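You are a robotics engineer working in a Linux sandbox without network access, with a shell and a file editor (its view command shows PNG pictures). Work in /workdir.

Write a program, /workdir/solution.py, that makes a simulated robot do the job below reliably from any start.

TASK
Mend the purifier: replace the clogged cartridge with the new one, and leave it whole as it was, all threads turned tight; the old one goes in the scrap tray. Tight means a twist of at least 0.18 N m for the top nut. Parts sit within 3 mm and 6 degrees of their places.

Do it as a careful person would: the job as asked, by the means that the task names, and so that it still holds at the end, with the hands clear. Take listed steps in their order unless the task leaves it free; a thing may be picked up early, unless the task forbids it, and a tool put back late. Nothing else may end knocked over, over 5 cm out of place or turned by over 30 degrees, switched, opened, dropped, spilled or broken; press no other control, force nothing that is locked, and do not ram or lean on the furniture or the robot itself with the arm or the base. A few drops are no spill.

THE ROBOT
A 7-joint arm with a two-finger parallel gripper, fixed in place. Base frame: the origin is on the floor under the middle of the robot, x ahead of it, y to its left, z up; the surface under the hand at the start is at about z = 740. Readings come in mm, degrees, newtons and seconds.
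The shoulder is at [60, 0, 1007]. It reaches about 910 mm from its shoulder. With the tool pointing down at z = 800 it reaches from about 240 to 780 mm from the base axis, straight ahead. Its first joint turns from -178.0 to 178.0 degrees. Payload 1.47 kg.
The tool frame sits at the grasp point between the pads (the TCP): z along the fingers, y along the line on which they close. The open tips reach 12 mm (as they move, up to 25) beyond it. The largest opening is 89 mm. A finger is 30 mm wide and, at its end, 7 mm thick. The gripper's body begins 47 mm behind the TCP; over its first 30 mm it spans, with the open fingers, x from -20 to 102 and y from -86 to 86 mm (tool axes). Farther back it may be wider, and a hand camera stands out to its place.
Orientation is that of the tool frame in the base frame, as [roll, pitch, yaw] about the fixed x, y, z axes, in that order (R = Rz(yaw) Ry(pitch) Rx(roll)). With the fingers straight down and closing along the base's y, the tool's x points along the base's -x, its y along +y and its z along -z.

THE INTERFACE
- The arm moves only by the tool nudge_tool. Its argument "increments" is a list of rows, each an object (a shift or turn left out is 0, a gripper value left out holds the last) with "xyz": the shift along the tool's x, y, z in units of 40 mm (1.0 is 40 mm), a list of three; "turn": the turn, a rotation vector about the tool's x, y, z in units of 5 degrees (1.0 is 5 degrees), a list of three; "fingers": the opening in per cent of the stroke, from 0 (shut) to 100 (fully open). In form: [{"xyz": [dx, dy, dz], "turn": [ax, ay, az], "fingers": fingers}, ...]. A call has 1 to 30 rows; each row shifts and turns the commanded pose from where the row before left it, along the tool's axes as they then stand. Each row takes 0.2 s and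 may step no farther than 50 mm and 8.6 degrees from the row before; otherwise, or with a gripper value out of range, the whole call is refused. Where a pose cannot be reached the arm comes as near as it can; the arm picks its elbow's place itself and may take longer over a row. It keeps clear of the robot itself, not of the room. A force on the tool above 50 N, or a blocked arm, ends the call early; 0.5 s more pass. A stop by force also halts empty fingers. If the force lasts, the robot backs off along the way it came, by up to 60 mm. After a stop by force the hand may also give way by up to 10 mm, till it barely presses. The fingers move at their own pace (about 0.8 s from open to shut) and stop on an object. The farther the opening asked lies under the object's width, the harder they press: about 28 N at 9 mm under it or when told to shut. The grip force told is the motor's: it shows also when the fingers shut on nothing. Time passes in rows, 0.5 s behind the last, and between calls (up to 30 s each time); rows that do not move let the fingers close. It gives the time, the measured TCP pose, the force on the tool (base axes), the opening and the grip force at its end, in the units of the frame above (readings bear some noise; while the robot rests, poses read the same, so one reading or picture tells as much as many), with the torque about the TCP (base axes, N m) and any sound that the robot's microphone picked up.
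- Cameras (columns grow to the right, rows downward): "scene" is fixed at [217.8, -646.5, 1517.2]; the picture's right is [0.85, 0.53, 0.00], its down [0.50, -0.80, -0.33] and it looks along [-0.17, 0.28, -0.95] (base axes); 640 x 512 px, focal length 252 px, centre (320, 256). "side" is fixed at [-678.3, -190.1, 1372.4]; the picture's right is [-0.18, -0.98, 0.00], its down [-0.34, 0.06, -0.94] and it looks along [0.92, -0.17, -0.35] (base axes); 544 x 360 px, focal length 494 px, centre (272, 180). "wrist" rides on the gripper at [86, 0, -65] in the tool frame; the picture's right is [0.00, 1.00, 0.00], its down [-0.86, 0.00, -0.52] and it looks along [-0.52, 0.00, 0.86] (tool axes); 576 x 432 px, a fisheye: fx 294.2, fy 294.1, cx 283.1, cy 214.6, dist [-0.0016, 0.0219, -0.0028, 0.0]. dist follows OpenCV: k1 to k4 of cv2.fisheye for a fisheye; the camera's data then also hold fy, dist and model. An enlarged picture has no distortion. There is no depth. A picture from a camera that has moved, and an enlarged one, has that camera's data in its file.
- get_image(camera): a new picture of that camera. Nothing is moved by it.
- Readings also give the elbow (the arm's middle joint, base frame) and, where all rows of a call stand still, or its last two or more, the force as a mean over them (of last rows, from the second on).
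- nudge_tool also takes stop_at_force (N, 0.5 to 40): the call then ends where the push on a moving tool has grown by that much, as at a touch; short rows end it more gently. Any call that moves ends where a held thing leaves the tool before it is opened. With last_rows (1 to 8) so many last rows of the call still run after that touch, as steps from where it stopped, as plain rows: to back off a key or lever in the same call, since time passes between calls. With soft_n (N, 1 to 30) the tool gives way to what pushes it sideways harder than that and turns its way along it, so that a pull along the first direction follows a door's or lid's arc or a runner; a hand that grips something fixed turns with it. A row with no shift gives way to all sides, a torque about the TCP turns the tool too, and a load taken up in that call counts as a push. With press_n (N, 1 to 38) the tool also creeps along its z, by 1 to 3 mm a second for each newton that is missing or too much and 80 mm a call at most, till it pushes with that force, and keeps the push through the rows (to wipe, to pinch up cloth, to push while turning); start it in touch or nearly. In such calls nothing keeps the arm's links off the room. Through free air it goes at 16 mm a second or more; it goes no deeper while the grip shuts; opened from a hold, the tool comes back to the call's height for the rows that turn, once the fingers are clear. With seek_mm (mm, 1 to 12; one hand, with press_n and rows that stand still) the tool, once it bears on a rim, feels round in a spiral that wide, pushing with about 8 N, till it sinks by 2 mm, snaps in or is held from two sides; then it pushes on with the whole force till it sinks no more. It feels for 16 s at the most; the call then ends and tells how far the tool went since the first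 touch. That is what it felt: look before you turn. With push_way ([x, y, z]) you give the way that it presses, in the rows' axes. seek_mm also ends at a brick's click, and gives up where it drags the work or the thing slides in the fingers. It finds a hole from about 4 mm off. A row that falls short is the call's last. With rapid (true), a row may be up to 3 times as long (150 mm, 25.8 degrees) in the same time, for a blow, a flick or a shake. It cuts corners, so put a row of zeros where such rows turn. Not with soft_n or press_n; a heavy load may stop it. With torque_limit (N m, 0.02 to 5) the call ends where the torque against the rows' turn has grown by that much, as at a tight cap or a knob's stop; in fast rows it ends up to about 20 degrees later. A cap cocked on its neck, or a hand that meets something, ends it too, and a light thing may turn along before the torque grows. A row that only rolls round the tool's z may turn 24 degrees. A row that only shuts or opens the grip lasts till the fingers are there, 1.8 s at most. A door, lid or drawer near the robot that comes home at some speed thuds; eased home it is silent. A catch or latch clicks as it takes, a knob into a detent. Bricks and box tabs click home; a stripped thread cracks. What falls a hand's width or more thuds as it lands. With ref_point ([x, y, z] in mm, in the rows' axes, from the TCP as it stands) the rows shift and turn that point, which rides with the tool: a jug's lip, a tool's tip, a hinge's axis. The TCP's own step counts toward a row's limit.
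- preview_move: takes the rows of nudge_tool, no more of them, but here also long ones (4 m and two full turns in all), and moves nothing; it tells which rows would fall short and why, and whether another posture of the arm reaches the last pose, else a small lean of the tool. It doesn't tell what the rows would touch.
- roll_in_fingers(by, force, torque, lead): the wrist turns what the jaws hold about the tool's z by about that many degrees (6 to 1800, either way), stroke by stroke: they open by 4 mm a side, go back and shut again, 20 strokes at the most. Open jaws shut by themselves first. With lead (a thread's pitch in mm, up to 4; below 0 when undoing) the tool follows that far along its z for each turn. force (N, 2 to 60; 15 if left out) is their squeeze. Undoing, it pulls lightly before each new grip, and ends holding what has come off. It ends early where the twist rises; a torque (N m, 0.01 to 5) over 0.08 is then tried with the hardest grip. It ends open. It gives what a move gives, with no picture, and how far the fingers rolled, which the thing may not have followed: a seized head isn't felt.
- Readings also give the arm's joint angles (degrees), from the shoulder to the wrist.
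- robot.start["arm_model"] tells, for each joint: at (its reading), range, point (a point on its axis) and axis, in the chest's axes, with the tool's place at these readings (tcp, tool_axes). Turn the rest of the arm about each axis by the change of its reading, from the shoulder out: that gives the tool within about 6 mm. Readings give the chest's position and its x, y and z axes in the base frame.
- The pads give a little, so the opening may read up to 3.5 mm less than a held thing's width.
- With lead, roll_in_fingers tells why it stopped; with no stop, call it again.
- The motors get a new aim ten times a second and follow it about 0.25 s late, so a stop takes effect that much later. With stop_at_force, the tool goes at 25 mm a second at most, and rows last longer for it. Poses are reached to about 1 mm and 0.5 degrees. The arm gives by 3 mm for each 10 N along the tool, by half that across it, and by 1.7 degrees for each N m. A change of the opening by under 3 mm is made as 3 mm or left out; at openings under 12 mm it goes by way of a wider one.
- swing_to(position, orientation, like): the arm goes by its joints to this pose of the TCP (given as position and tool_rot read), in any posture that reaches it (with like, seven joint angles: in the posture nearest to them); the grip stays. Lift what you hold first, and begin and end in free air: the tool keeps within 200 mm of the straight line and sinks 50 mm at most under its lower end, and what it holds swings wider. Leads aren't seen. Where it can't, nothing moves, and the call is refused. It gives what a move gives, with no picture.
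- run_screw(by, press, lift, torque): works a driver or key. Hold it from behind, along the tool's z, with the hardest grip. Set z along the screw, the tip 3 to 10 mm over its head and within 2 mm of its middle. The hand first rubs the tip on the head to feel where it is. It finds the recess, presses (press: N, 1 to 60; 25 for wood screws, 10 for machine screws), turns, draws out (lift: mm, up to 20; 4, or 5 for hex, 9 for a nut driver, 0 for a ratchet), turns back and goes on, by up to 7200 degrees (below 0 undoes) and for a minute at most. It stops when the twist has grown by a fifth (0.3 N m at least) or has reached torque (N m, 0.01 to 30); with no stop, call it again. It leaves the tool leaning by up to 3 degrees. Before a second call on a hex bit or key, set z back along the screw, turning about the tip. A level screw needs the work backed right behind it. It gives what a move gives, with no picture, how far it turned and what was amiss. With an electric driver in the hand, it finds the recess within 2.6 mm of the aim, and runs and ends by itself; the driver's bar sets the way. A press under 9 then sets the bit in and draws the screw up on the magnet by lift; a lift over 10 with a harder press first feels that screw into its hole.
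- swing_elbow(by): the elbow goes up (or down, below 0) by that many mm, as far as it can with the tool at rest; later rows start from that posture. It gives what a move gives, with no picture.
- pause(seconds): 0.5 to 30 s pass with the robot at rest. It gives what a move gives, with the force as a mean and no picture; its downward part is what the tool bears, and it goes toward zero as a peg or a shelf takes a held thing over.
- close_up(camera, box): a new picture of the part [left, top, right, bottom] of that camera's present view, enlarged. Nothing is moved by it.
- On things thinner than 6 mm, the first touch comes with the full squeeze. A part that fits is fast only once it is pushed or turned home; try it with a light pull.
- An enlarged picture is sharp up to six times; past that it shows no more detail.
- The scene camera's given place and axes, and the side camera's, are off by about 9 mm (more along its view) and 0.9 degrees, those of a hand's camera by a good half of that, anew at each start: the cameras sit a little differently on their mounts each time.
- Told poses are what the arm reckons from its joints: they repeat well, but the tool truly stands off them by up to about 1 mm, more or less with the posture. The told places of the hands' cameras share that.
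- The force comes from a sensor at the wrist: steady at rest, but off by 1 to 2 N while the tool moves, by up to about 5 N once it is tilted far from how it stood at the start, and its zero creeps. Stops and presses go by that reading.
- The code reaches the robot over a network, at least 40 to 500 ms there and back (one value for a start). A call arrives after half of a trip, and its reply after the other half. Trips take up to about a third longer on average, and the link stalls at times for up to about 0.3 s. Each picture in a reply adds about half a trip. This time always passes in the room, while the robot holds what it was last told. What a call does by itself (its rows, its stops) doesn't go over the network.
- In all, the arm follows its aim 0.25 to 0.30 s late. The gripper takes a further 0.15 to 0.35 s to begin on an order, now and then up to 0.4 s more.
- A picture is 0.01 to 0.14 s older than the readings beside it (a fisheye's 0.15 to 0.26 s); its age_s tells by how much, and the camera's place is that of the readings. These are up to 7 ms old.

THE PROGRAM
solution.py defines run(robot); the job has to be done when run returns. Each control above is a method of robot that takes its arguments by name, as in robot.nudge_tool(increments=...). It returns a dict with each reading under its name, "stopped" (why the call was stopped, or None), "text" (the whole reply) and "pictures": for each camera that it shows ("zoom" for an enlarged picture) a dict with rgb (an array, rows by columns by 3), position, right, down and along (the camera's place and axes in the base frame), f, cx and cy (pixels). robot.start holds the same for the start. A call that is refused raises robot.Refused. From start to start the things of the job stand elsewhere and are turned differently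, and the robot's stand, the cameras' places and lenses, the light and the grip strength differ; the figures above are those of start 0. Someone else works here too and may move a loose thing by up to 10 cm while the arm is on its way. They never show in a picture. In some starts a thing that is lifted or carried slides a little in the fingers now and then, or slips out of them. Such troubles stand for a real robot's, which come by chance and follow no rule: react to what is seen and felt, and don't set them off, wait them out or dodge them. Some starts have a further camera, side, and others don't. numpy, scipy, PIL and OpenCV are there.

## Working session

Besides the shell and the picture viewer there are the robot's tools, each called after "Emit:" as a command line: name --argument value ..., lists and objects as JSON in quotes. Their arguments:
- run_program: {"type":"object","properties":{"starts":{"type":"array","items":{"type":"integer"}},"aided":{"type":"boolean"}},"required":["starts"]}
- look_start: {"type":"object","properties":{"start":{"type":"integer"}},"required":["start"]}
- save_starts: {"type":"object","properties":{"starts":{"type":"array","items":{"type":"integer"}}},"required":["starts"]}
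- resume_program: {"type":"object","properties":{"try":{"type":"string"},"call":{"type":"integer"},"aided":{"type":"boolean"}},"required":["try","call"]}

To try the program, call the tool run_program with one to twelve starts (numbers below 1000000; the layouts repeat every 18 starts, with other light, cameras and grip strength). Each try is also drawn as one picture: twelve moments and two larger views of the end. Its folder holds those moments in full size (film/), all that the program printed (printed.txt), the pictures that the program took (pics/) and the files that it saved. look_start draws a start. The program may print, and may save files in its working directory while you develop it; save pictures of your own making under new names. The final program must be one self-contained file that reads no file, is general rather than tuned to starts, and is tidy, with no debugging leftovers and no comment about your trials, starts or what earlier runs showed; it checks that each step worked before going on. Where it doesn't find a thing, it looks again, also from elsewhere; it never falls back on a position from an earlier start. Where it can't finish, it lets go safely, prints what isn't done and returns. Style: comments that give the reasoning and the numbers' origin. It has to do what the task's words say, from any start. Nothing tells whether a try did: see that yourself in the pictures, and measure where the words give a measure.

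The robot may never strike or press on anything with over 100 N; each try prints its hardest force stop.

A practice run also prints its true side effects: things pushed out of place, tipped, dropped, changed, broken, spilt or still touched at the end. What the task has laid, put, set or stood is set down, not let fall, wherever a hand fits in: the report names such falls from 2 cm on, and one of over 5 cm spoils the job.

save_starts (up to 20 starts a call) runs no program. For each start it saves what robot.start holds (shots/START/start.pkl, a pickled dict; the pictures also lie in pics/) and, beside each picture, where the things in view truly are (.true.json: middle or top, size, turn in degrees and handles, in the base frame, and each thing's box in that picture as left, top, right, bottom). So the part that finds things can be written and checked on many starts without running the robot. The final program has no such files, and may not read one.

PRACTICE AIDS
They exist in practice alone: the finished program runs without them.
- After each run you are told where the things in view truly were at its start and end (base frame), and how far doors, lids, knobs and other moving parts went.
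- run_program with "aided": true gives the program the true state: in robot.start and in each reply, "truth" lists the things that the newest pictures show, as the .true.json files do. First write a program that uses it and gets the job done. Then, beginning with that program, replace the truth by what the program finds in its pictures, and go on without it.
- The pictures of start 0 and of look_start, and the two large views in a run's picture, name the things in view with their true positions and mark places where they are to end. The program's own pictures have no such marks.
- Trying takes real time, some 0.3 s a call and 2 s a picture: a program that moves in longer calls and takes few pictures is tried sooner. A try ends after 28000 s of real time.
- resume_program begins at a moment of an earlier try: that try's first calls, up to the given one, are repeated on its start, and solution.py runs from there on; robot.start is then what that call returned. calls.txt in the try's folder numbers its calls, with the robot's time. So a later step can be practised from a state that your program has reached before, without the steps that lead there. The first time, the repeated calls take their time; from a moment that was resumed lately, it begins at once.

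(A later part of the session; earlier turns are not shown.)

```bash
cd /workdir && wc -l src/*.py && cat src/a_base.py
```

```text
  249 src/a_base.py
  340 src/b_vision.py
  175 src/c_arm.py
  595 src/d_job.py
   63 src/z_dev.py
 1422 total
"""Mend the purifier: swap its clogged cartridge for the new one.

The purifier is a stack on an upright rod: cartridge, pressure plate, housing and a top nut,
which is the only threaded part. The program takes the stack apart, stands the old cartridge in
the scrap tray, builds the stack up again with the new one and tightens the nut.

Things are found with the hand camera, by their colours and outlines, anew before each grip and
each release. Lengths are in mm, angles in degrees and forces in newtons. A part's place is that
of its foot, the middle of its underside.
"""
import math
from collections import namedtuple
from contextlib import suppress
from functools import partial
from itertools import product

import cv2
import numpy as np
from scipy import ndimage
from scipy.spatial.transform import Rotation

UP = np.array([0.0, 0.0, 1.0])
UPRIGHT = np.eye(3)
SHOULDER = np.array([60.0, 0.0, 0.0])   # the first joint's axis, from the robot's data
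CAMERA = np.array([86.0, 0.0, -65.0])   # in tool axes, as given
FULLY_OPEN = 88.7
TABLE_Z = 740.0                         # as given; the pictures refine it


class Mishap(Exception):
    """A step did not work, but may at another attempt."""


class Stuck(Exception):
    """The job cannot go on."""


# ------------------------------------------------------------------------------------ geometry

def unit(vector):
    return vector / np.linalg.norm(vector, axis=-1, keepdims=True)


def turned(vector):
    """The rotation matrix of a rotation vector in degrees."""
    return cv2.Rodrigues(np.radians(np.asarray(vector, float)))[0]


def turn_of(matrix):
    return Rotation.from_matrix(matrix).as_rotvec(degrees=True)


def heading(azimuth):
    return np.array([math.cos(math.radians(azimuth)), math.sin(math.radians(azimuth)), 0.0])


def azimuth_of(point):
    """The direction in which the arm reaches out to a point."""
    return math.degrees(math.atan2(point[1] - SHOULDER[1], point[0] - SHOULDER[0]))


def at_height(point, z):
    return np.array([point[0], point[1], z], float)


def short_of(point, distance):
    """The point moved toward the robot."""
    return point - distance * heading(azimuth_of(point))


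def apart(a, b):
    """The distance as seen from above."""
    return np.linalg.norm(a[..., :2] - b[..., :2], axis=-1)


def ring(radius, z, count):
    angle = (np.arange(count) + 0.5) * 2 * np.pi / count
    return np.c_[radius * np.cos(angle), radius * np.sin(angle), np.full(count, float(z))]


def lattice(step, *spans):
    """Points at most a step apart that fill the box with these (low, high) spans."""
    ticks = [np.linspace(low, high, math.ceil((high - low) / step) + 1) for low, high in spans]
    return np.stack(np.meshgrid(*ticks, indexing="ij"), -1).reshape(-1, len(spans))


def square(reach, step=4):
    return lattice(step, (-reach, reach), (-reach, reach), (0, 0))


def hand_axes(azimuth, lean=0.0, roll=0.0):
    """Tool axes with the fingers down, their tips leaning ahead and the camera on the far side.

    With the camera there, the last joint is in the middle of its range.
    """
    return Rotation.from_euler("ZYZ", [azimuth, 180 - lean, 180 + roll], degrees=True).as_matrix()


def tip_reach(opening):
    """How far the finger tips pass the TCP. They swing on links: 12 mm when open, 25 at most."""
    return math.sqrt(55 ** 2 - (opening / 2 - 9) ** 2) - 30


def hand_points(opening):
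    """Points that fill the hand, in tool axes, after the given measures of fingers and body."""
    half = opening / 2
    boxes = (((-15, 15), (half, half + 10), (-10, 25)),     # finger ends
             ((-15, 15), (half, half + 25), (-47, -10)),    # fingers
             ((-20, 20), (0, half + 42), (-77, -47)),       # their links
             ((40, 102), (0, 25), (-90, -47)),              # camera
             ((-40, 40), (0, 65), (-170, -77)))             # body
    wrist = lattice(30, (-125, 45), (0, 60), (-300, -200))  # round the arm's sixth joint
    side = np.vstack([lattice(12, *box) for box in boxes] + [wrist])
    return np.vstack([side, side * [1, -1, 1]])


# -------------------------------------------------------------------------------------- things

# A colour is told by log(red / green) and log(blue / green), less the same of the table top.
# That cancels the light's and the camera's cast. The values are measured on the things.
GREEN, RED, BLUE, BROWN, PALE, DARK = 1, 2, 4, 8, 16, 32
GREY = PALE | DARK
HUES = {GREEN: (0, 0), RED: (1.09, 0.05), BLUE: (-0.15, 0.44), BROWN: (0.40, -0.24),
        GREY: (0.23, 0.12)}

# Every part is round. Its shape holds, with heights above its foot and as measured in pictures:
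#   solids:  the opaque cylinders (radius, bottom, top)
#   rims:    the circles that show as edges (radius, height)
#   faces:   circles just under its surface, on which its colour shows (radius, height, colour)
#   slack:   how far its true outline strays from the round one
Shape = namedtuple("Shape", "solids rims faces slack", defaults=[0.12])


def cartridge_shape(colour):
    rims = [(24.9, 0), (11.3, 2), (11.3, 74), (24.9, 76)]
    return Shape([(24.9, 0, 76)], rims, [(16, 73, colour), (22, 73, colour), (22, 4, colour)])


PLATE = Shape([(24, 0, 4), (13, 4, 20)],
              [(4.65, 1.8), (24, 0), (24, 4), (13, 4), (13, 20), (4.65, 20)],
              [(9, 18, BLUE), (20, 2, BLUE)])
HOUSING = Shape([(36, 105, 110), (20, 110, 128)],       # the tube under this cap is clear
                [(4.65, 107), (36, 105), (36, 110), (20, 110), (20, 128)],
                [(13, 122, PALE), (30, 107, PALE)])
NUT = Shape([(12.5, 0, 4), (17.4, 4, 19.6)], [(4.65, 0), (12.5, 0), (17.4, 4), (17.4, 19.6)],
            [(7, 16, DARK), (13, 16, DARK)], slack=0.6)     # it is fluted
ROD_TOP = 171
ROD = Shape([(31.4, 32, 36), (4, 36, ROD_TOP - 1)], [(31.4, 36), (2.95, ROD_TOP)],
            [(24, 40, DARK)])                           # with its black seat; foot on the table
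BASE_SPANS, BASE_TOP = ((-55, 125), (-55, 55)), 32      # from the rod: toward the tap, and across
TAP_SPANS = ((95, 150), (22, 22))                       # its arch is as high as the rod
TRAY_SIZE, TRAY_FLOOR, TRAY_RIM = (112, 132), 4, 24     # outside measures


class Part:
    """A loose part, and what is known of its whereabouts."""

    def __init__(self, name, shape, seat, grip, width, lean, belt, tilts):
        self.name, self.shape = name, shape
        self.seat = seat        # the foot's height over the table in the whole purifier
        self.grip = grip        # the TCP's height over the foot
        self.width = width      # the width that the fingers close on
        self.lean = lean        # the hand's, in that grip
        self.belt = belt        # the heights between which it is that wide
        self.tilts = tilts      # those at which it can come to rest after a fall
        self.radius = max(radius for radius, _ in shape.rims)
        self.height = max(z for _, z in shape.rims)
        self.foot, self.axes = None, UPRIGHT
        self.fallen = False     # whether it is unknown which way up it is
        self.balked = []        # the hand's axes in the grips that failed since it was last held

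    def middle(self):
        return self.foot + self.axes[:, 2] * self.height / 2

    def head(self):
        return self.foot + self.axes[:, 2] * self.height

    def summit(self):
        """The height of its highest point, whichever way up it is."""
        return self.foot[2] + self.overhang(-self.axes)

    def overhang(self, axes):
        """How far the part reaches below its foot when it is turned this way."""
        cosine = axes[2, 2]
        sine = math.sqrt(max(0.0, 1 - cosine ** 2))
        corners = (*self.shape.rims, (self.radius, self.belt[0]))
        return max(radius * sine - z * cosine for radius, z in corners)

    def foot_on(self, place, axes):
        """Where its foot is when it rests this way with its middle over a place."""
        return place + at_height(-axes[:, 2] * self.height / 2, self.overhang(axes))

    def rests(self):
        """Its axes in all the ways that it can come to rest, in steps of 10 degrees."""
        return [UPRIGHT] + [turned(tilt * heading(azimuth)) for tilt in self.tilts
                            for azimuth in range(0, 360 if tilt < 180 else 1, 10)]


Grip = namedtuple("Grip", "tcp axes width proper cost")


def grips(part):
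    """The ways to grip a part as it stands or lies. A cost counts like as many mm less of room.

    A part that has fallen over is gripped with the hand leaning back, and the camera toward the
    part's top: leaning ahead then turns it toward upright. The other leans reach farther.
    """
    axis, outward = part.axes[:, 2], azimuth_of(part.foot)
    upright, lying = axis[2] > 0.9, abs(axis[2]) < 0.9
    leans = {part.lean: 0, 45: 6} if upright else {-30: 0, -15: 3, 0: 6, 25: 9, 45: 12}
    turns = {turn: abs(turn) / 20 for turn in range(-80, 81, 20)}
    if lying:
        # The last joint lacks a few degrees of a half turn; the fingers then line the part up.
        turn = (math.degrees(math.atan2(axis[1], axis[0])) - outward + 180) % 360 - 180
        turns = {np.clip(turn, -168, 168): 0}
    floor, (low, high) = part.foot[2] - part.overhang(part.axes), part.belt
    for lean, turn in product(leans, turns):
        along, width = part.grip, part.width
        if not upright:
            # It is taken by its widest belt, 12 mm from the end that the hand's body must pass.
            inset = min(12, (high - low) / 2)
            along, width = high - inset if lying and lean <= 0 else low + inset, 2 * part.radius
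        point, axes = part.foot + along * axis, hand_axes(outward + turn, lean)
        # The hand stays back as far as keeps the corners of the tips 2 mm off the floor.
        corner = point[2] + tip_reach(width) * axes[2, 2] - 15 * abs(axes[2, 0])
        back = max(0, (floor + 2 - corner) / -axes[2, 2])
        proper = upright and (lean == 0 or part.lean > 0)
        yield Grip(point - back * axes[:, 2], axes, width, proper, leans[lean] + turns[turn])


def stacked(parts):
    """The shape of the rod with these parts on it."""
    def raised(part):
        return Shape([(r, low + part.seat, top + part.seat) for r, low, top in part.shape.solids],
                     [(r, z + part.seat) for r, z in part.shape.rims],
                     [(r, z + part.seat, colour) for r, z, colour in part.shape.faces])

    shapes = [ROD] + [raised(part) for part in parts]
    if any(part.shape is HOUSING for part in parts):
        # What lies in the housing shows only dimly, and the nut hides the rod's tip.
        tip = [] if parts[-1].shape is NUT else [Shape(ROD.solids[1:], ROD.rims[1:], ())]
        shapes = tip + shapes[3:]
    faces = list(shapes[-1].faces)
    if parts and parts[-1].shape is NUT:
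        faces += shapes[-2].faces[1:]
    return Shape(sum((list(shape.solids) for shape in shapes), []),
                 sum((list(shape.rims) for shape in shapes), []), faces)
```

```bash
cd /workdir && cat src/b_vision.py
```

```text
# ------------------------------------------------------------------------------------ pictures

def tones(rgb):
    """The two colour ratios and the brightness, as logarithms. The 4 damps the grain in black."""
    red, green, blue = np.moveaxis(np.log(rgb + 4.0), -1, 0)
    return np.stack([red - green, blue - green, (red + green + blue) / 3], -1)


def table_tone(picture):
    """The tone of the table top, which is the one large green thing in the room."""
    tone = tones(cv2.blur(picture["rgb"], (5, 5)))[::4, ::4].reshape(-1, 3)
    green = tone[(tone[:, 0] < -0.05) & (tone[:, 1] < -0.1) & (tone[:, 2] > 3.5)]
    return np.median(green, 0) if len(green) > 200 else None


class View:
    """A picture with its camera's geometry.

    mount corrects the camera's told place: three shifts and three turns in its own axes.
    hand is the TCP, the tool's axes and the opening, where the fingers are in the picture.
    """

    def __init__(self, picture, tone, mount=np.zeros(6), hand=None):
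        self.picture, self.tone, self.hand = picture, tone, hand
        self.size = np.array(picture["rgb"].shape[1::-1])
        self.focal = np.array([picture["f"], picture.get("fy", picture["f"])])
        self.centre = np.array([picture["cx"], picture["cy"]]) - 0.5    # as an array index
        self.dist = picture["dist"] if picture.get("model") == "fisheye" else None
        self.blurred, self.classes = {}, None
        self.remount(mount)

    def remount(self, mount):
        told = np.array([self.picture[key] for key in ("right", "down", "along")], float).T
        self.eye = self.picture["position"] + told @ mount[:3]
        self.axes = told @ turned(mount[3:])

    def project(self, points):
        local = (points - self.eye) @ self.axes
        if self.dist is None:
            return local[..., :2] / np.maximum(local[..., 2:], 1e-3) * self.focal + self.centre
        off = np.maximum(np.linalg.norm(local[..., :2], axis=-1, keepdims=True), 1e-9)
        angle = np.arctan2(off, local[..., 2:])
        bent = angle * (1 + sum(k * angle ** (2 * i + 2) for i, k in enumerate(self.dist)))
        return local[..., :2] / off * bent * self.focal + self.centre

    def scale(self, point):
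        """Pixels to the mm at a point."""
        return self.focal[0] / np.linalg.norm(point - self.eye)

    def inside(self, pixels):
        return ((pixels > 2) & (pixels < self.size - 3)).all(-1)

    def index(self, pixels):
        index = np.clip(np.rint(pixels), 0, self.size - 1).astype(int)
        return index[..., 1], index[..., 0]

    def behind_fingers(self, points):
        """Whether the line of sight passes through the box round either finger."""
        hidden = np.zeros(points.shape[:-1], bool)
        if self.hand is None:
            return hidden
        tcp, axes, opening = self.hand
        eye = (self.eye - tcp) @ axes
        way = (points - tcp) @ axes - eye + 1e-9
        for side in (-1, 1):
            a = (np.array([-17, side * (opening / 2 - 1.5), -90]) - eye) / way
            b = (np.array([17, side * (opening / 2 + 24), tip_reach(opening) + 2]) - eye) / way
            hidden |= np.minimum(a, b).max(-1) < np.minimum(np.maximum(a, b).min(-1), 1.0)
        return hidden

    def smooth(self, blur):
        if blur not in self.blurred:
            rgb = self.picture["rgb"].astype(np.float32)
            self.blurred[blur] = cv2.GaussianBlur(rgb, (0, 0), blur)
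        return self.blurred[blur]

    def rgb_at(self, pixels, blur=0.7):
        """Interpolated colours for a table (rows by columns) of pixel places."""
        return cv2.remap(self.smooth(blur), pixels.astype(np.float32), None, cv2.INTER_LINEAR,
                         borderMode=cv2.BORDER_REPLICATE)

    def colour_at(self, points):
        """The colour that shows at each point, or 0 where the point is out of sight."""
        if self.classes is None:
            tone = tones(self.smooth(1.0)) - self.tone
            misses = [np.linalg.norm(tone[..., :2] - hue, axis=-1) for hue in HUES.values()]
            self.classes = np.array(list(HUES))[np.argmin(misses, 0)]
            # White in the hand's shadow is darker than glossy black under the lamp, so the
            # greys from two to four thirds of the table's brightness count as both.
            self.classes[tone[..., 2] > 0.3] &= ~DARK
            self.classes[tone[..., 2] < -0.45] &= ~PALE
        pixels = self.project(points)
        return self.classes[self.index(pixels)] * (self.inside(pixels) & ~self.behind_fingers(points))


def outline(view, shape, foot, axes):
    """The edges of a shape that a view shows: points in the shape's axes, pixels and normals."""
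    eye = (view.eye - foot) @ axes
    points = np.vstack([ring(radius, z, round(12 + 1.5 * radius)) for radius, z in shape.rims])
    points, tangents = [points], [unit(np.cross(UP, points))]
    far = math.hypot(eye[0], eye[1])
    for radius, low, top in shape.solids:
        if far > 1.05 * radius and top - low > 10:
            heights = np.arange(low + 3, top - 2, 4.0)
            for side in (-1, 1):
                graze = math.atan2(eye[1], eye[0]) + side * math.acos(radius / far)
                points.append(radius * heading(math.degrees(graze)) + np.outer(heights, UP))
                tangents.append(np.tile(UP, (len(heights), 1)))
    points, tangents = np.vstack(points), np.vstack(tangents)

    way = eye - points + 1e-9
    world = foot + points @ axes.T
    pixels = view.project(world)
    seen = view.inside(pixels) & ~view.behind_fingers(world)
    a, b = (way[:, :2] ** 2).sum(1), (way[:, :2] * points[:, :2]).sum(1)
    for radius, low, top in shape.solids:
        # Each solid is shrunk by 0.1 mm, so that it doesn't hide its own rims. The edge of a
        # bore lies under a chamfer, and shows whenever the end face over it does.
        z, outside = points[:, 2], (points[:, :2] ** 2).sum(1) - (radius - 0.1) ** 2
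        z = np.where((outside < 0) & (z > low) & (z < top), np.where(z - low < top - z, low, top), z)
        root = np.sqrt(np.maximum(b ** 2 - a * outside, 0))
        ends = (np.array([[low + 0.1], [top - 0.1]]) - z) / way[:, 2]
        enter = np.maximum(np.maximum((-b - root) / a, ends.min(0)), 0)
        seen &= enter >= np.minimum((-b + root) / a, ends.max(0))
    along = unit(view.project(world + 0.1 * tangents @ axes.T) - pixels + 1e-12)
    return points[seen], pixels[seen], along[seen, ::-1] * [1, -1]


def nearest_edges(view, pixels, normals, reach):
    """For each outline point the best edge along its normal, and a weight from 0 to 1."""
    steps = np.arange(-reach - 1, reach + 1.1, 0.5)
    line = pixels[:, None] + steps[:, None] * normals[:, None]
    along = (normals[:, ::-1] * [1, -1])[:, None]
    profile = sum(view.rgb_at(line + side * along) for side in (-2, 0, 2)) / 3
    slope = np.linalg.norm(profile[:, 2:] - profile[:, :-2], axis=-1)
    before, here, after = slope[:, :-2], slope[:, 1:-1], slope[:, 2:]
    steps = steps[2:-2]
    merit = np.sqrt(here) * (here >= before) * (here > after) * np.exp(-0.8 * (steps / reach) ** 2)
    best = np.arange(len(pixels)), merit.argmax(1)
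    a, b, c = before[best], here[best], after[best]
    shift = steps[best[1]] + 0.25 * np.clip((a - c) / np.minimum(a - 2 * b + c, -1e-6), -1, 1)
    # An edge counts fully from about 8 % of the brightness a pixel; grain makes up to 2 %.
    contrast = b / (np.linalg.norm(profile.mean(1), axis=-1) + 30)
    weight = np.clip((contrast - 0.015) / 0.05, 0, 1) * (merit[best] > 0)
    return pixels + shift[:, None] * normals, weight


def adjust(misfit, weight, start, tolerance):
    """Least squares that disregards misfits far beyond the tolerance.

    The unknowns are in units of their expected spread, and are drawn to 0 accordingly.
    """
    x, size = np.array(start, float), len(start)
    for _ in range(5):
        residual = misfit(x)
        slopes = np.array([(misfit(x + 1e-3 * e) - residual) / 1e-3 for e in np.eye(size)])
        weighted = slopes * weight / (1 + (residual / tolerance) ** 2)
        x -= np.linalg.solve(weighted @ slopes.T + np.eye(size), weighted @ residual + x)
    return x


def slide(view, shape, foot, axes, shifts):
    """Of the shifts of a shape, the one that lays its outline on the strongest edges."""
    points, _, normals = outline(view, shape, foot, axes)
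    if len(points) < 8:
        return 0.0, foot
    blur = max(1, round(0.7 * view.scale(foot + axes @ points.mean(0))))
    pixels = view.project(foot + points @ axes.T + shifts[:, None])
    across = blur * normals
    step = view.rgb_at(pixels + across, blur) - view.rgb_at(pixels - across, blur)
    # The root and the cap keep a few bright edges from outvoting many faint ones.
    score = (np.sqrt(np.minimum(np.linalg.norm(step, axis=-1), 60)) * view.inside(pixels)).mean(1)
    return score.max(), foot + shifts[score.argmax()]


Sighting = namedtuple("Sighting", "foot axes merit size", defaults=[0, 0])


def fit(view, shape, foot, axes, spread, frame=UPRIGHT):
    """Refine a pose by the edges in a view. The merit is the share found of the outline's points.

    spread tells how far the pose may be off, along and about the frame's axes.
    """
    top = max(z for _, z in shape.rims) * UP

    def posed(x):
        motion = x * spread
        new = turned(frame @ motion[3:]) @ axes
        return foot + axes @ top + frame @ motion[:3] - new @ top, new

    def misfit(x):
        new_foot, new_axes = posed(x)
        return ((view.project(new_foot + points @ new_axes.T) - edges) * normals).sum(1)

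    x = np.zeros(6)
    scale = view.scale(foot + axes @ top)
    slack = shape.slack * scale
    for reach in 2 + slack + np.array([scale, scale / 3, 0]):
        points, pixels, normals = outline(view, shape, *posed(x))
        if len(points) < 24:
            return Sighting(foot, axes)
        edges, weight = nearest_edges(view, pixels, normals, reach)
        # Neighbouring points err alike, so all of them together count as 60 of their own.
        x = adjust(misfit, weight * 60 / len(points), x, reach / 3)
    found = np.minimum(2 * weight, 1) * (np.abs(misfit(x)) < 0.8 + slack)
    return Sighting(*posed(x), found.mean(), len(points))


def best_of(sightings, least=0.0):
    return max((seen for seen in sightings if seen and seen.merit >= least),
               key=lambda seen: seen.merit, default=None)


def colour_match(view, shape, feet, axes):
    """For a shape at each of these feet, the share of its faces that shows the right colour."""
    shares = []
    for radius, z, colour in shape.faces:
        shown = view.colour_at(feet[:, None] + ring(radius, z, 8) @ axes.T)
        shares.append((shown & colour > 0).sum(1) / np.maximum((shown > 0).sum(1), 6))
    return np.mean(shares, 0)


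def prominence(view, shape, feet, axes):
    """How well a shape at each of these feet stands out, from 0 to 1; paper and floor don't."""
    def round_feet(radius, z):
        return feet[:, None] + ring(radius, z, 12) @ axes.T

    steps = []
    for radius, _, top in shape.solids:
        inner, outer = (view.smooth(1.0)[view.index(view.project(round_feet(radius + margin, top)))]
                        for margin in (-4, 4))
        steps.append(np.minimum(np.linalg.norm(inner - outer, axis=-1) / 40, 1))    # 40 of 255
    radius, z = max(shape.rims)
    colour_ends = view.colour_at(round_feet(radius + 6, z)) & shape.faces[-1][2] == 0
    return (np.mean(steps, 0) + colour_ends).mean(1) / 2


def find(view, shape, feet, least=0.5, axes=UPRIGHT, guesses=12):
    """The best sighting of a shape with its foot near one of these points, or None."""
    radius, z, colour = shape.faces[0]
    feet = feet[(view.colour_at(feet[:, None] + ring(radius, z, 3) @ axes.T) & colour).any(1)]
    match = colour_match(view, shape, feet, axes)
    feet, match = feet[match > 0.6], match[match > 0.6]
    match += prominence(view, shape, feet, axes)
    spread = (5, 5, 1, 0, 0, 8 if abs(axes[2, 2]) < 0.9 else 0)     # a lying thing has a heading
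    sightings = []
    while len(feet) and len(sightings) < guesses:
        guess = feet[match.argmax()]
        seen = fit(view, shape, slide(view, shape, guess, axes, square(10, 1))[1], axes, spread)
        merit = seen.merit * colour_match(view, shape, seen.foot[None], seen.axes)[0]
        sightings.append(seen._replace(foot=at_height(seen.foot, guess[2]), merit=merit))
        others = (apart(feet, guess) > 12) | (feet[:, 2] != guess[2])
        feet, match = feet[others], match[others]
    return best_of(sightings, least)


def find_any_way_up(view, part, places):
    """The best sighting of a part that rests, any way up, on one of these places, or None."""
    sightings = [find(view, part.shape, part.foot_on(places, axes), axes=axes, guesses=5)
                 for axes in part.rests()]
    best = best_of(sightings)
    if not best:
        return None
    # The plain top of the nut also fits its underside. Of the poses at the best place, take the
    # one with the most edges found beyond the half that a wrong pose finds by chance.
    return max((seen for seen in sightings if seen and apart(seen.foot, best.foot) < part.height),
               key=lambda seen: (seen.merit - 0.5) * seen.size)


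def calibrate(views, shape, foot):
    """The camera's mount and the foot of one upright shape, from views all round it."""
    spread = np.array([10, 10, 10, 5, 5, 5, 0.5, 0.5, 0.5])     # the mount's as given

    def locate(x, view):
        view.remount((x * spread)[3:])
        return foot + (x * spread)[:3]

    # Where the shape seems to stand in each view by itself gives a first estimate.
    top = max(z for _, z in shape.rims) * UP
    seeming = []
    for view in views:
        _, guess = slide(view, shape, locate(np.zeros(9), view), UPRIGHT,
                         lattice(1.5, (-14, 14), (-14, 14), (-9, 9)))
        seen = fit(view, shape, guess, UPRIGHT, (5, 5, 5, 0, 0, 0))
        seeming.append((seen.foot + top - view.eye) @ view.axes)

    def offsets(x):
        return np.concatenate([(locate(x, view) + top - view.eye) @ view.axes - place
                               for view, place in zip(views, seeming)])

    def misfit(x):
        return np.concatenate([((view.project(locate(x, view) + points) - edges) * normals).sum(1)
                               for view, points, normals, edges, _ in found])

    x = adjust(offsets, 1.0, adjust(offsets, 1.0, np.zeros(9), 20), 2)
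    for reach in (8, 5, 3, 2):
        found = []
        for view in views:
            points, pixels, normals = outline(view, shape, locate(x, view), UPRIGHT)
            if len(points):
                found.append((view, points, normals, *nearest_edges(view, pixels, normals, reach)))
        weight = np.concatenate([entry[-1] for entry in found])
        x = adjust(misfit, weight, x, reach / 3)
    merit = (np.minimum(2 * weight, 1) * (np.abs(misfit(x)) < 1.5)).mean()
    return Sighting(foot + (x * spread)[:3], UPRIGHT, merit), (x * spread)[3:]


def patches(view, colour, around, reach, step):
    """The connected patches of a colour on the level of a point, the largest first."""
    cells = around + square(reach, step)
    side = round(math.sqrt(len(cells)))
    labels, _ = ndimage.label((view.colour_at(cells) & colour > 0).reshape(side, side))
    sizes = np.bincount(labels.ravel())[1:]
    return [cells[labels.ravel() == 1 + k] for k in np.argsort(-sizes)[:8]]


def find_tray(view, around, reach):
    """The middle of the red tray's floor, where the whole of its rim is in view, or None."""
    for patch in patches(view, RED, around + TRAY_RIM * UP, reach, 3):
        middle, size, _ = cv2.minAreaRect(patch[:, :2].astype(np.float32))
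        # Seen aslant, its near wall adds to the size.
        if np.abs(np.sort(size) - TRAY_SIZE).max() < 20:
            return at_height(middle, around[2] + TRAY_FLOOR)
    return None


def base_axes(view, rod):
    """The purifier's axes, x toward the tap: those that lay its base's edge between grey and green."""
    def border(margin):
        points = lattice(10, *[(low - margin, high + margin) for low, high in BASE_SPANS])
        edge = ((points == points.min(0)) | (points == points.max(0))).any(1)
        return np.c_[points[edge], np.full(edge.sum(), BASE_TOP)]

    def match(axes):
        inner, outer = (view.colour_at(rod + border(margin) @ axes.T) for margin in (-8, 12))
        return (inner & GREY > 0).mean() + (outer == GREEN).mean()

    return max((turned(yaw * UP) for yaw in range(0, 360, 3)), key=match)
```

```bash
cd /workdir && cat src/c_arm.py src/z_dev.py mk.sh dev/x3.py dev/lq.sh dev/lg.sh
```

```text
# ----------------------------------------------------------------------------------------- arm

class Kinematics:
    """The arm's model, to tell beforehand which poses it reaches."""

    def __init__(self, start):
        model = start["arm_model"]
        self.rest, self.limits = np.array(model["at"], float), np.array(model["range"], float)
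        chest = np.array(start["chest position"], float)
        self.points, self.tcp = chest + model["point"], chest + model["tcp"]
        self.joint_axes = unit(np.array(model["axis"], float))
        self.tool_axes = np.array(model["tool_axes"], float).T
        self.limits[6] = -200, 200      # the grips keep within the last joint's range by themselves

    def forward(self, angles):
        turn, shift, points, axes = np.eye(3), np.zeros(3), [], []
        for point, axis, change in zip(self.points, self.joint_axes, angles - self.rest):
            points.append(turn @ point + shift)
            axes.append(turn @ axis)
            joint = turned(axes[-1] * change)
            turn, shift = joint @ turn, joint @ (shift - points[-1]) + points[-1]
        return turn @ self.tcp + shift, turn @ self.tool_axes, np.array(points), np.array(axes)

    def posture(self, tcp, axes):
        """Joint angles with the elbow up that give this pose, or None."""
        angles = np.array([azimuth_of(tcp), 10, 0, 70, 0, 60, 0], float)
        ease = np.array([1, 1, 0.3, 1, 1, 1, 1])    # the third joint would tip the elbow sideways
        for _ in range(60):
            place, turn, points, joints = self.forward(angles)
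            # A turn is weighed by the way it makes at 300 mm, about the length of the hand.
            miss = np.r_[tcp - place, 300 * np.radians(turn_of(axes @ turn.T))]
            if np.linalg.norm(miss) < 0.2:
                # With the wrist nearer to the first axis than this, the elbow tips over.
                return angles if apart(points[5], SHOULDER) > 200 else None
            slopes = np.r_[np.cross(joints, place - points).T, 300 * joints.T] * ease
            change = np.degrees(slopes.T @ np.linalg.solve(slopes @ slopes.T + 100 * np.eye(6), miss))
            change *= ease * min(1, 15 / np.abs(change).max())
            angles = np.clip(angles + change, *self.limits.T)
        return None

    def reaches(self, tcp, axes):
        return self.posture(tcp, axes) is not None

    def nearest(self, tcp, axes):
        """The point itself, or the nearest one toward or from the robot that the arm reaches."""
        way = 1 if apart(tcp, SHOULDER) > 500 else -1
        for back in range(0, 300, 6):
            if self.reaches(short_of(tcp, way * back), axes):
                return short_of(tcp, way * back)
        raise Mishap("the place is out of reach")


def fingers(opening):
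    """A row that sets the opening, given in mm."""
    return {"fingers": float(np.clip(100 * opening / FULLY_OPEN, 0, 100))}


def rolls(angle):
    """Rows that roll the tool about its z, by the 24 degrees that such a row may turn."""
    count = math.ceil(abs(angle) / 24)
    return [{"turn": [0.0, 0.0, angle / count / 5]}] * count


def rows_between(start, end, step):
    """Rows along the straight way between two poses, within the limits of 50 mm and 8.6 degrees."""
    shift, turn = end[0] - start[0], turn_of(start[1].T @ end[1])
    count = max(1, math.ceil(np.linalg.norm(shift) / step), math.ceil(np.linalg.norm(turn) / 8))
    return [{"xyz": (shift @ start[1] @ turned(turn * i / count) / count / 40).tolist(),
             "turn": (turn / count / 5).tolist()} for i in range(count)]


REST = [{}, {}]     # the arm follows 0.3 s late, and a picture is up to 0.26 s old


class Arm:
    """Moves in the base frame. Each move starts from the measured pose, so errors don't add up."""

    def __init__(self, robot):
        self.robot = robot
        self.model = Kinematics(robot.start)
        self.holding = None     # the width of the thing in the fingers
        self.note(robot.start)

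    def note(self, reply):
        self.reply = reply
        self.tcp = np.array(reply["position"], float)
        self.axes = Rotation.from_euler("xyz", reply["tool_rot"], degrees=True).as_matrix()
        self.opening = reply["width"]
        self.push = reply["ft_force"][2]
        self.joints = reply["joint angles"]
        self.stopped = reply["stopped"] or ""

    def do(self, rows, **options):
        """Run rows, and tell whether they ran to their end."""
        for first in range(0, len(rows), 30):
            self.note(self.robot.nudge_tool(increments=rows[first:first + 30], **options))
            # The pads give by up to 3.5 mm; fingers that are closer than that have lost the thing.
            if self.holding and (self.opening < self.holding - 5 or "left the tool" in self.stopped):
                self.holding = None
                raise Mishap("it slipped out of the fingers")
            if self.stopped:
                return False
        return True

    def move(self, *poses, opening=None):
        """Go through free air, by way of these poses; with a load, at half the speed."""
        rows = []
        for start, end in zip(((self.tcp, self.axes),) + poses, poses):
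            rows += rows_between(start, end, 22 if self.holding else 45)
        if opening is not None:
            rows[0].update(fingers(opening))
        if not self.do(rows + REST):
            raise Mishap(f"a move was cut short: {self.stopped}")

    def settle(self, tcp, axes):
        """Go to a pose closely. The joints stick by some 0.5 mm, so a correction may be needed."""
        for _ in range(3):
            self.move((tcp, axes))
            if apart(self.tcp, tcp) < 0.7:
                return

    def feel(self, tcp, force, gentle=12.0):
        """Go straight toward a point till something is touched. Tell whether nothing was.

        The first and last stretch go in short rows, since a stop takes effect 0.3 s late.
        """
        before, way = self.push, tcp - self.tcp
        ends = way * min(0.5, gentle / max(np.linalg.norm(way), 1e-6))
        marks = [(point, self.axes) for point in (self.tcp, self.tcp + ends, tcp - ends, tcp)]
        rows = [row for start, end, step in zip(marks, marks[1:], (2, 45, 2))
                for row in rows_between(start, end, step)]
        done = self.do(rows + REST, stop_at_force=force)
        # A touch in the very last row is not reported as a stop, but shows in the readings.
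        return done and abs(self.push - before) < force

    def roll(self, angle):
        if not self.do(rolls(angle) + REST):
            raise Mishap(f"a roll was cut short: {self.stopped}")

    def seek(self):
        """Feel for the hole with a thing that bears on its rim, then ease off the 8 N push."""
        self.do(REST, press_n=8, seek_mm=7, push_way=(-UP @ self.axes).tolist())
        self.move((self.tcp + 2.5 * UP, self.axes))

    def twist(self, **arguments):
        """Turn the thing between the fingers for up to a minute, and tell by how much."""
        self.holding = None
        self.note(self.robot.roll_in_fingers(force=28, **arguments))
        if "hold nothing" in self.stopped:
            raise Mishap("there is nothing between the fingers")
        return abs(self.reply["fingers rolled"])

    def swing(self, tcp, axes):
        """Go by the joints to a pose high over the table, and into the elbow-up posture."""
        tcp = self.model.nearest(tcp, axes)
        try:
            self.note(self.robot.swing_to(
                position=tcp.tolist(), like=self.model.posture(tcp, axes).tolist(),
                orientation=Rotation.from_matrix(axes).as_euler("xyz", degrees=True).tolist()))
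        except self.robot.Refused:
            self.move((tcp, axes))
        self.do(REST)

    def close(self, width):
        """Shut the fingers, and tell whether they hold something of this width."""
        self.do([fingers(0)])
        if abs(self.opening - width) < 3:
            self.holding = self.opening
        return self.holding is not None

    def open(self, opening):
        self.holding = None
        self.do([fingers(opening)])




# ======== development harness (not part of the final program)
import pickle, time, traceback
np.set_printoptions(precision=1, suppress=True, linewidth=200)
_run = run
_out = []
def log(tag, *a):
    if tag == 'hold':
        name, same, moved, foot, axes, arm = a
        f = lambda s: f"d={(s.foot + s.axes[:,2]*0 - foot) @ arm.axes} tip={turn_of(s.axes @ axes.T) @ arm.axes[:,1]:.1f} m={s.merit:.2f}"
        _say(f"  hold {name}: same {f(same)} | moved {f(moved)}")
    elif tag == 'lost':
        pass
    else:
        _say('  ' + tag + ' ' + ' '.join(f'{x:.2f}' if isinstance(x, float) else str(x) for x in a))
def _say(s):
    _out.append(s)
_print = print
def print(*a):
    _say('!! ' + ' '.join(map(str, a))); _print(f'[{_spy.n}]', *a)
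class _Spy:
    def __init__(s, robot):
        s.robot = robot; s.start = robot.start; s.Refused = robot.Refused; s.calls = []; s.n = 0; s.t0 = time.time()
    def __getattr__(s, name):
        def call(**kw):
            r = getattr(s.robot, name)(**kw); s.n += 1
            import sys
            who = []; f = sys._getframe(1)
            while f and len(who) < 5:
                if f.f_code.co_name not in ('do', '<lambda>', 'view', 'mend', 'run'): who.append(f.f_code.co_name)
                if f.f_code.co_name == 'mend': break
                f = f.f_back
            s.calls.append((name, kw, {k: v for k, v in r.items()}, who))
            if 'position' in r and name not in ('get_image', 'close_up'):
                _say(f"{s.n} t={r['time_s']} {'<'.join(who)} p={r['position']} F={r['ft_force']} w={r['width']} {(r['stopped'] or '')[:90]} {r.get('the tool went since the first touch') or ''} {r.get('sound') or ''}{' OOR' if 'out of reach' in r['text'] else ''}")
            else:
                _say(f"{s.n} {name} {'<'.join(who)} " + '; '.join(f"{t['name'][:5]} {t.get('centre', t.get('top'))}{' T%s' % t['tilt'] if t.get('tilt') else ''}" for t in r.get('truth', []) if t['name'] != 'purifier base'))
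            return r
        return call
def _traced(fn, show):
    def g(*a, **k):
        r = fn(*a, **k); _say('  ' + fn.__name__ + ' ' + show(r)); return r
    return g
_find = find
def find(*a, **k):
    r = _find(*a, **k)
    if k.get('guesses') != 5: _say('  find ' + ('None' if r is None else f'{r.foot} {r.merit:.2f}'))
    return r
find_any_way_up = _traced(find_any_way_up, lambda r: 'None' if r is None else f'{r.foot} axis {np.round(r.axes[:, 2], 2).tolist()} {r.merit:.2f} n{r.size}')
find_tray = _traced(find_tray, str)
calibrate = _traced(calibrate, lambda r: f'{r[0].foot} {r[0].merit:.2f} {np.round(r[1], 2).tolist()}')
def run(robot):
    global _spy
    _spy = _Spy(robot)
    try:
        _run(_spy)
    except Exception:
        print(traceback.format_exc(limit=-2))
    finally:
        open('log.txt', 'w').write('\n'.join(_out) + '\n')
        pickle.dump((robot.start, _spy.calls), open('calls.pkl', 'wb'))
        _print(f'calls {_spy.n}, real {time.time() - _spy.t0:.0f} s')
#!/bin/sh
# mk.sh dev|final
cd /workdir
if [ "$1" = final ]; then cat src/a_base.py src/b_vision.py src/c_arm.py src/d_job.py | grep -v '^ *log(' > solution.py
else cat src/a_base.py src/b_vision.py src/c_arm.py src/d_job.py src/z_dev.py $2 > solution.py; fi
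python3 -m py_compile solution.py && wc -l solution.py

_shift = Job.shift
def _sab_shift(job, part, deliver):
    arm = job.arm
    if not hasattr(job, 'rng'): job.rng = np.random.default_rng(int(abs(job.robot.start['pictures']['scene']['position'][0]) * 10) + 1)
    rng = job.rng
    todo = [deliver != job.thread_on or part is job.new]
    def f(part):
        if todo[0]:
            todo[0] = False
            sites = [s for _, s in zip(range(25), job.free_sites()) if apart(s, job.rod) > 190]
            for _ in range(200):
                if not sites: break
                site = sites[rng.integers(len(sites))]; az = azimuth_of(site)
                if rng.random() < 0.5: turn, lean, roll, h = rng.uniform(-40, 40), 95, rng.choice([0, 90, -90, 160, 160]), 125
                else: turn, lean, roll, h = rng.uniform(-160, 160), -50, 0, 95
                if part is job.housing: h += 20
                ax = hand_axes(az + turn, lean); p = site + h * UP
                if arm.model.reaches(p, ax) and arm.model.reaches(p + 140 * UP, ax) and job.room(p, ax, 88, job.posts()) > 30 and abs(arm.model.posture(p, ax)[5]) < 125:
                    mid = hand_axes(az + turn, lean / 3)
                    if not arm.model.reaches(p + 160 * UP, mid): continue
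                    _say(f'  SABOTAGE {part.name} {site} turn {turn:.0f} lean {lean} roll {roll}')
                    job.travel(p + 160 * UP, mid); arm.move((p + 140 * UP, ax), (p, ax))
                    if roll: arm.roll(roll)
                    arm.open(88); arm.move((p + 140 * UP, arm.axes))
                    if roll: arm.roll(-roll)
                    arm.move((p + 160 * UP, mid))
                    raise Mishap('dropped on purpose')
        deliver(part)
    _shift(job, part, f)
Job.shift = _sab_shift
#!/bin/sh
/workdir/dev/lg.sh $1 $2 $3 ${4:-170} | grep -vE "^[0-9]+ t=[0-9.]+ (move|swing|open)<|find None|get_image|close_up" | sed -E 's/array//g; s/<_sab_shift.* p=/ p=/'
#!/bin/sh
# lg.sh run from to
awk -v a=$2 -v b=$3 '/^[0-9]+ /{n=$1} n>=a && n<=b' /workdir/runs/$1/log.txt | sed -E 's/: the force on the tool changed.*//; s/\.0([],])/\1/g; s/<shift//' | cut -c1-${4:-190}
```

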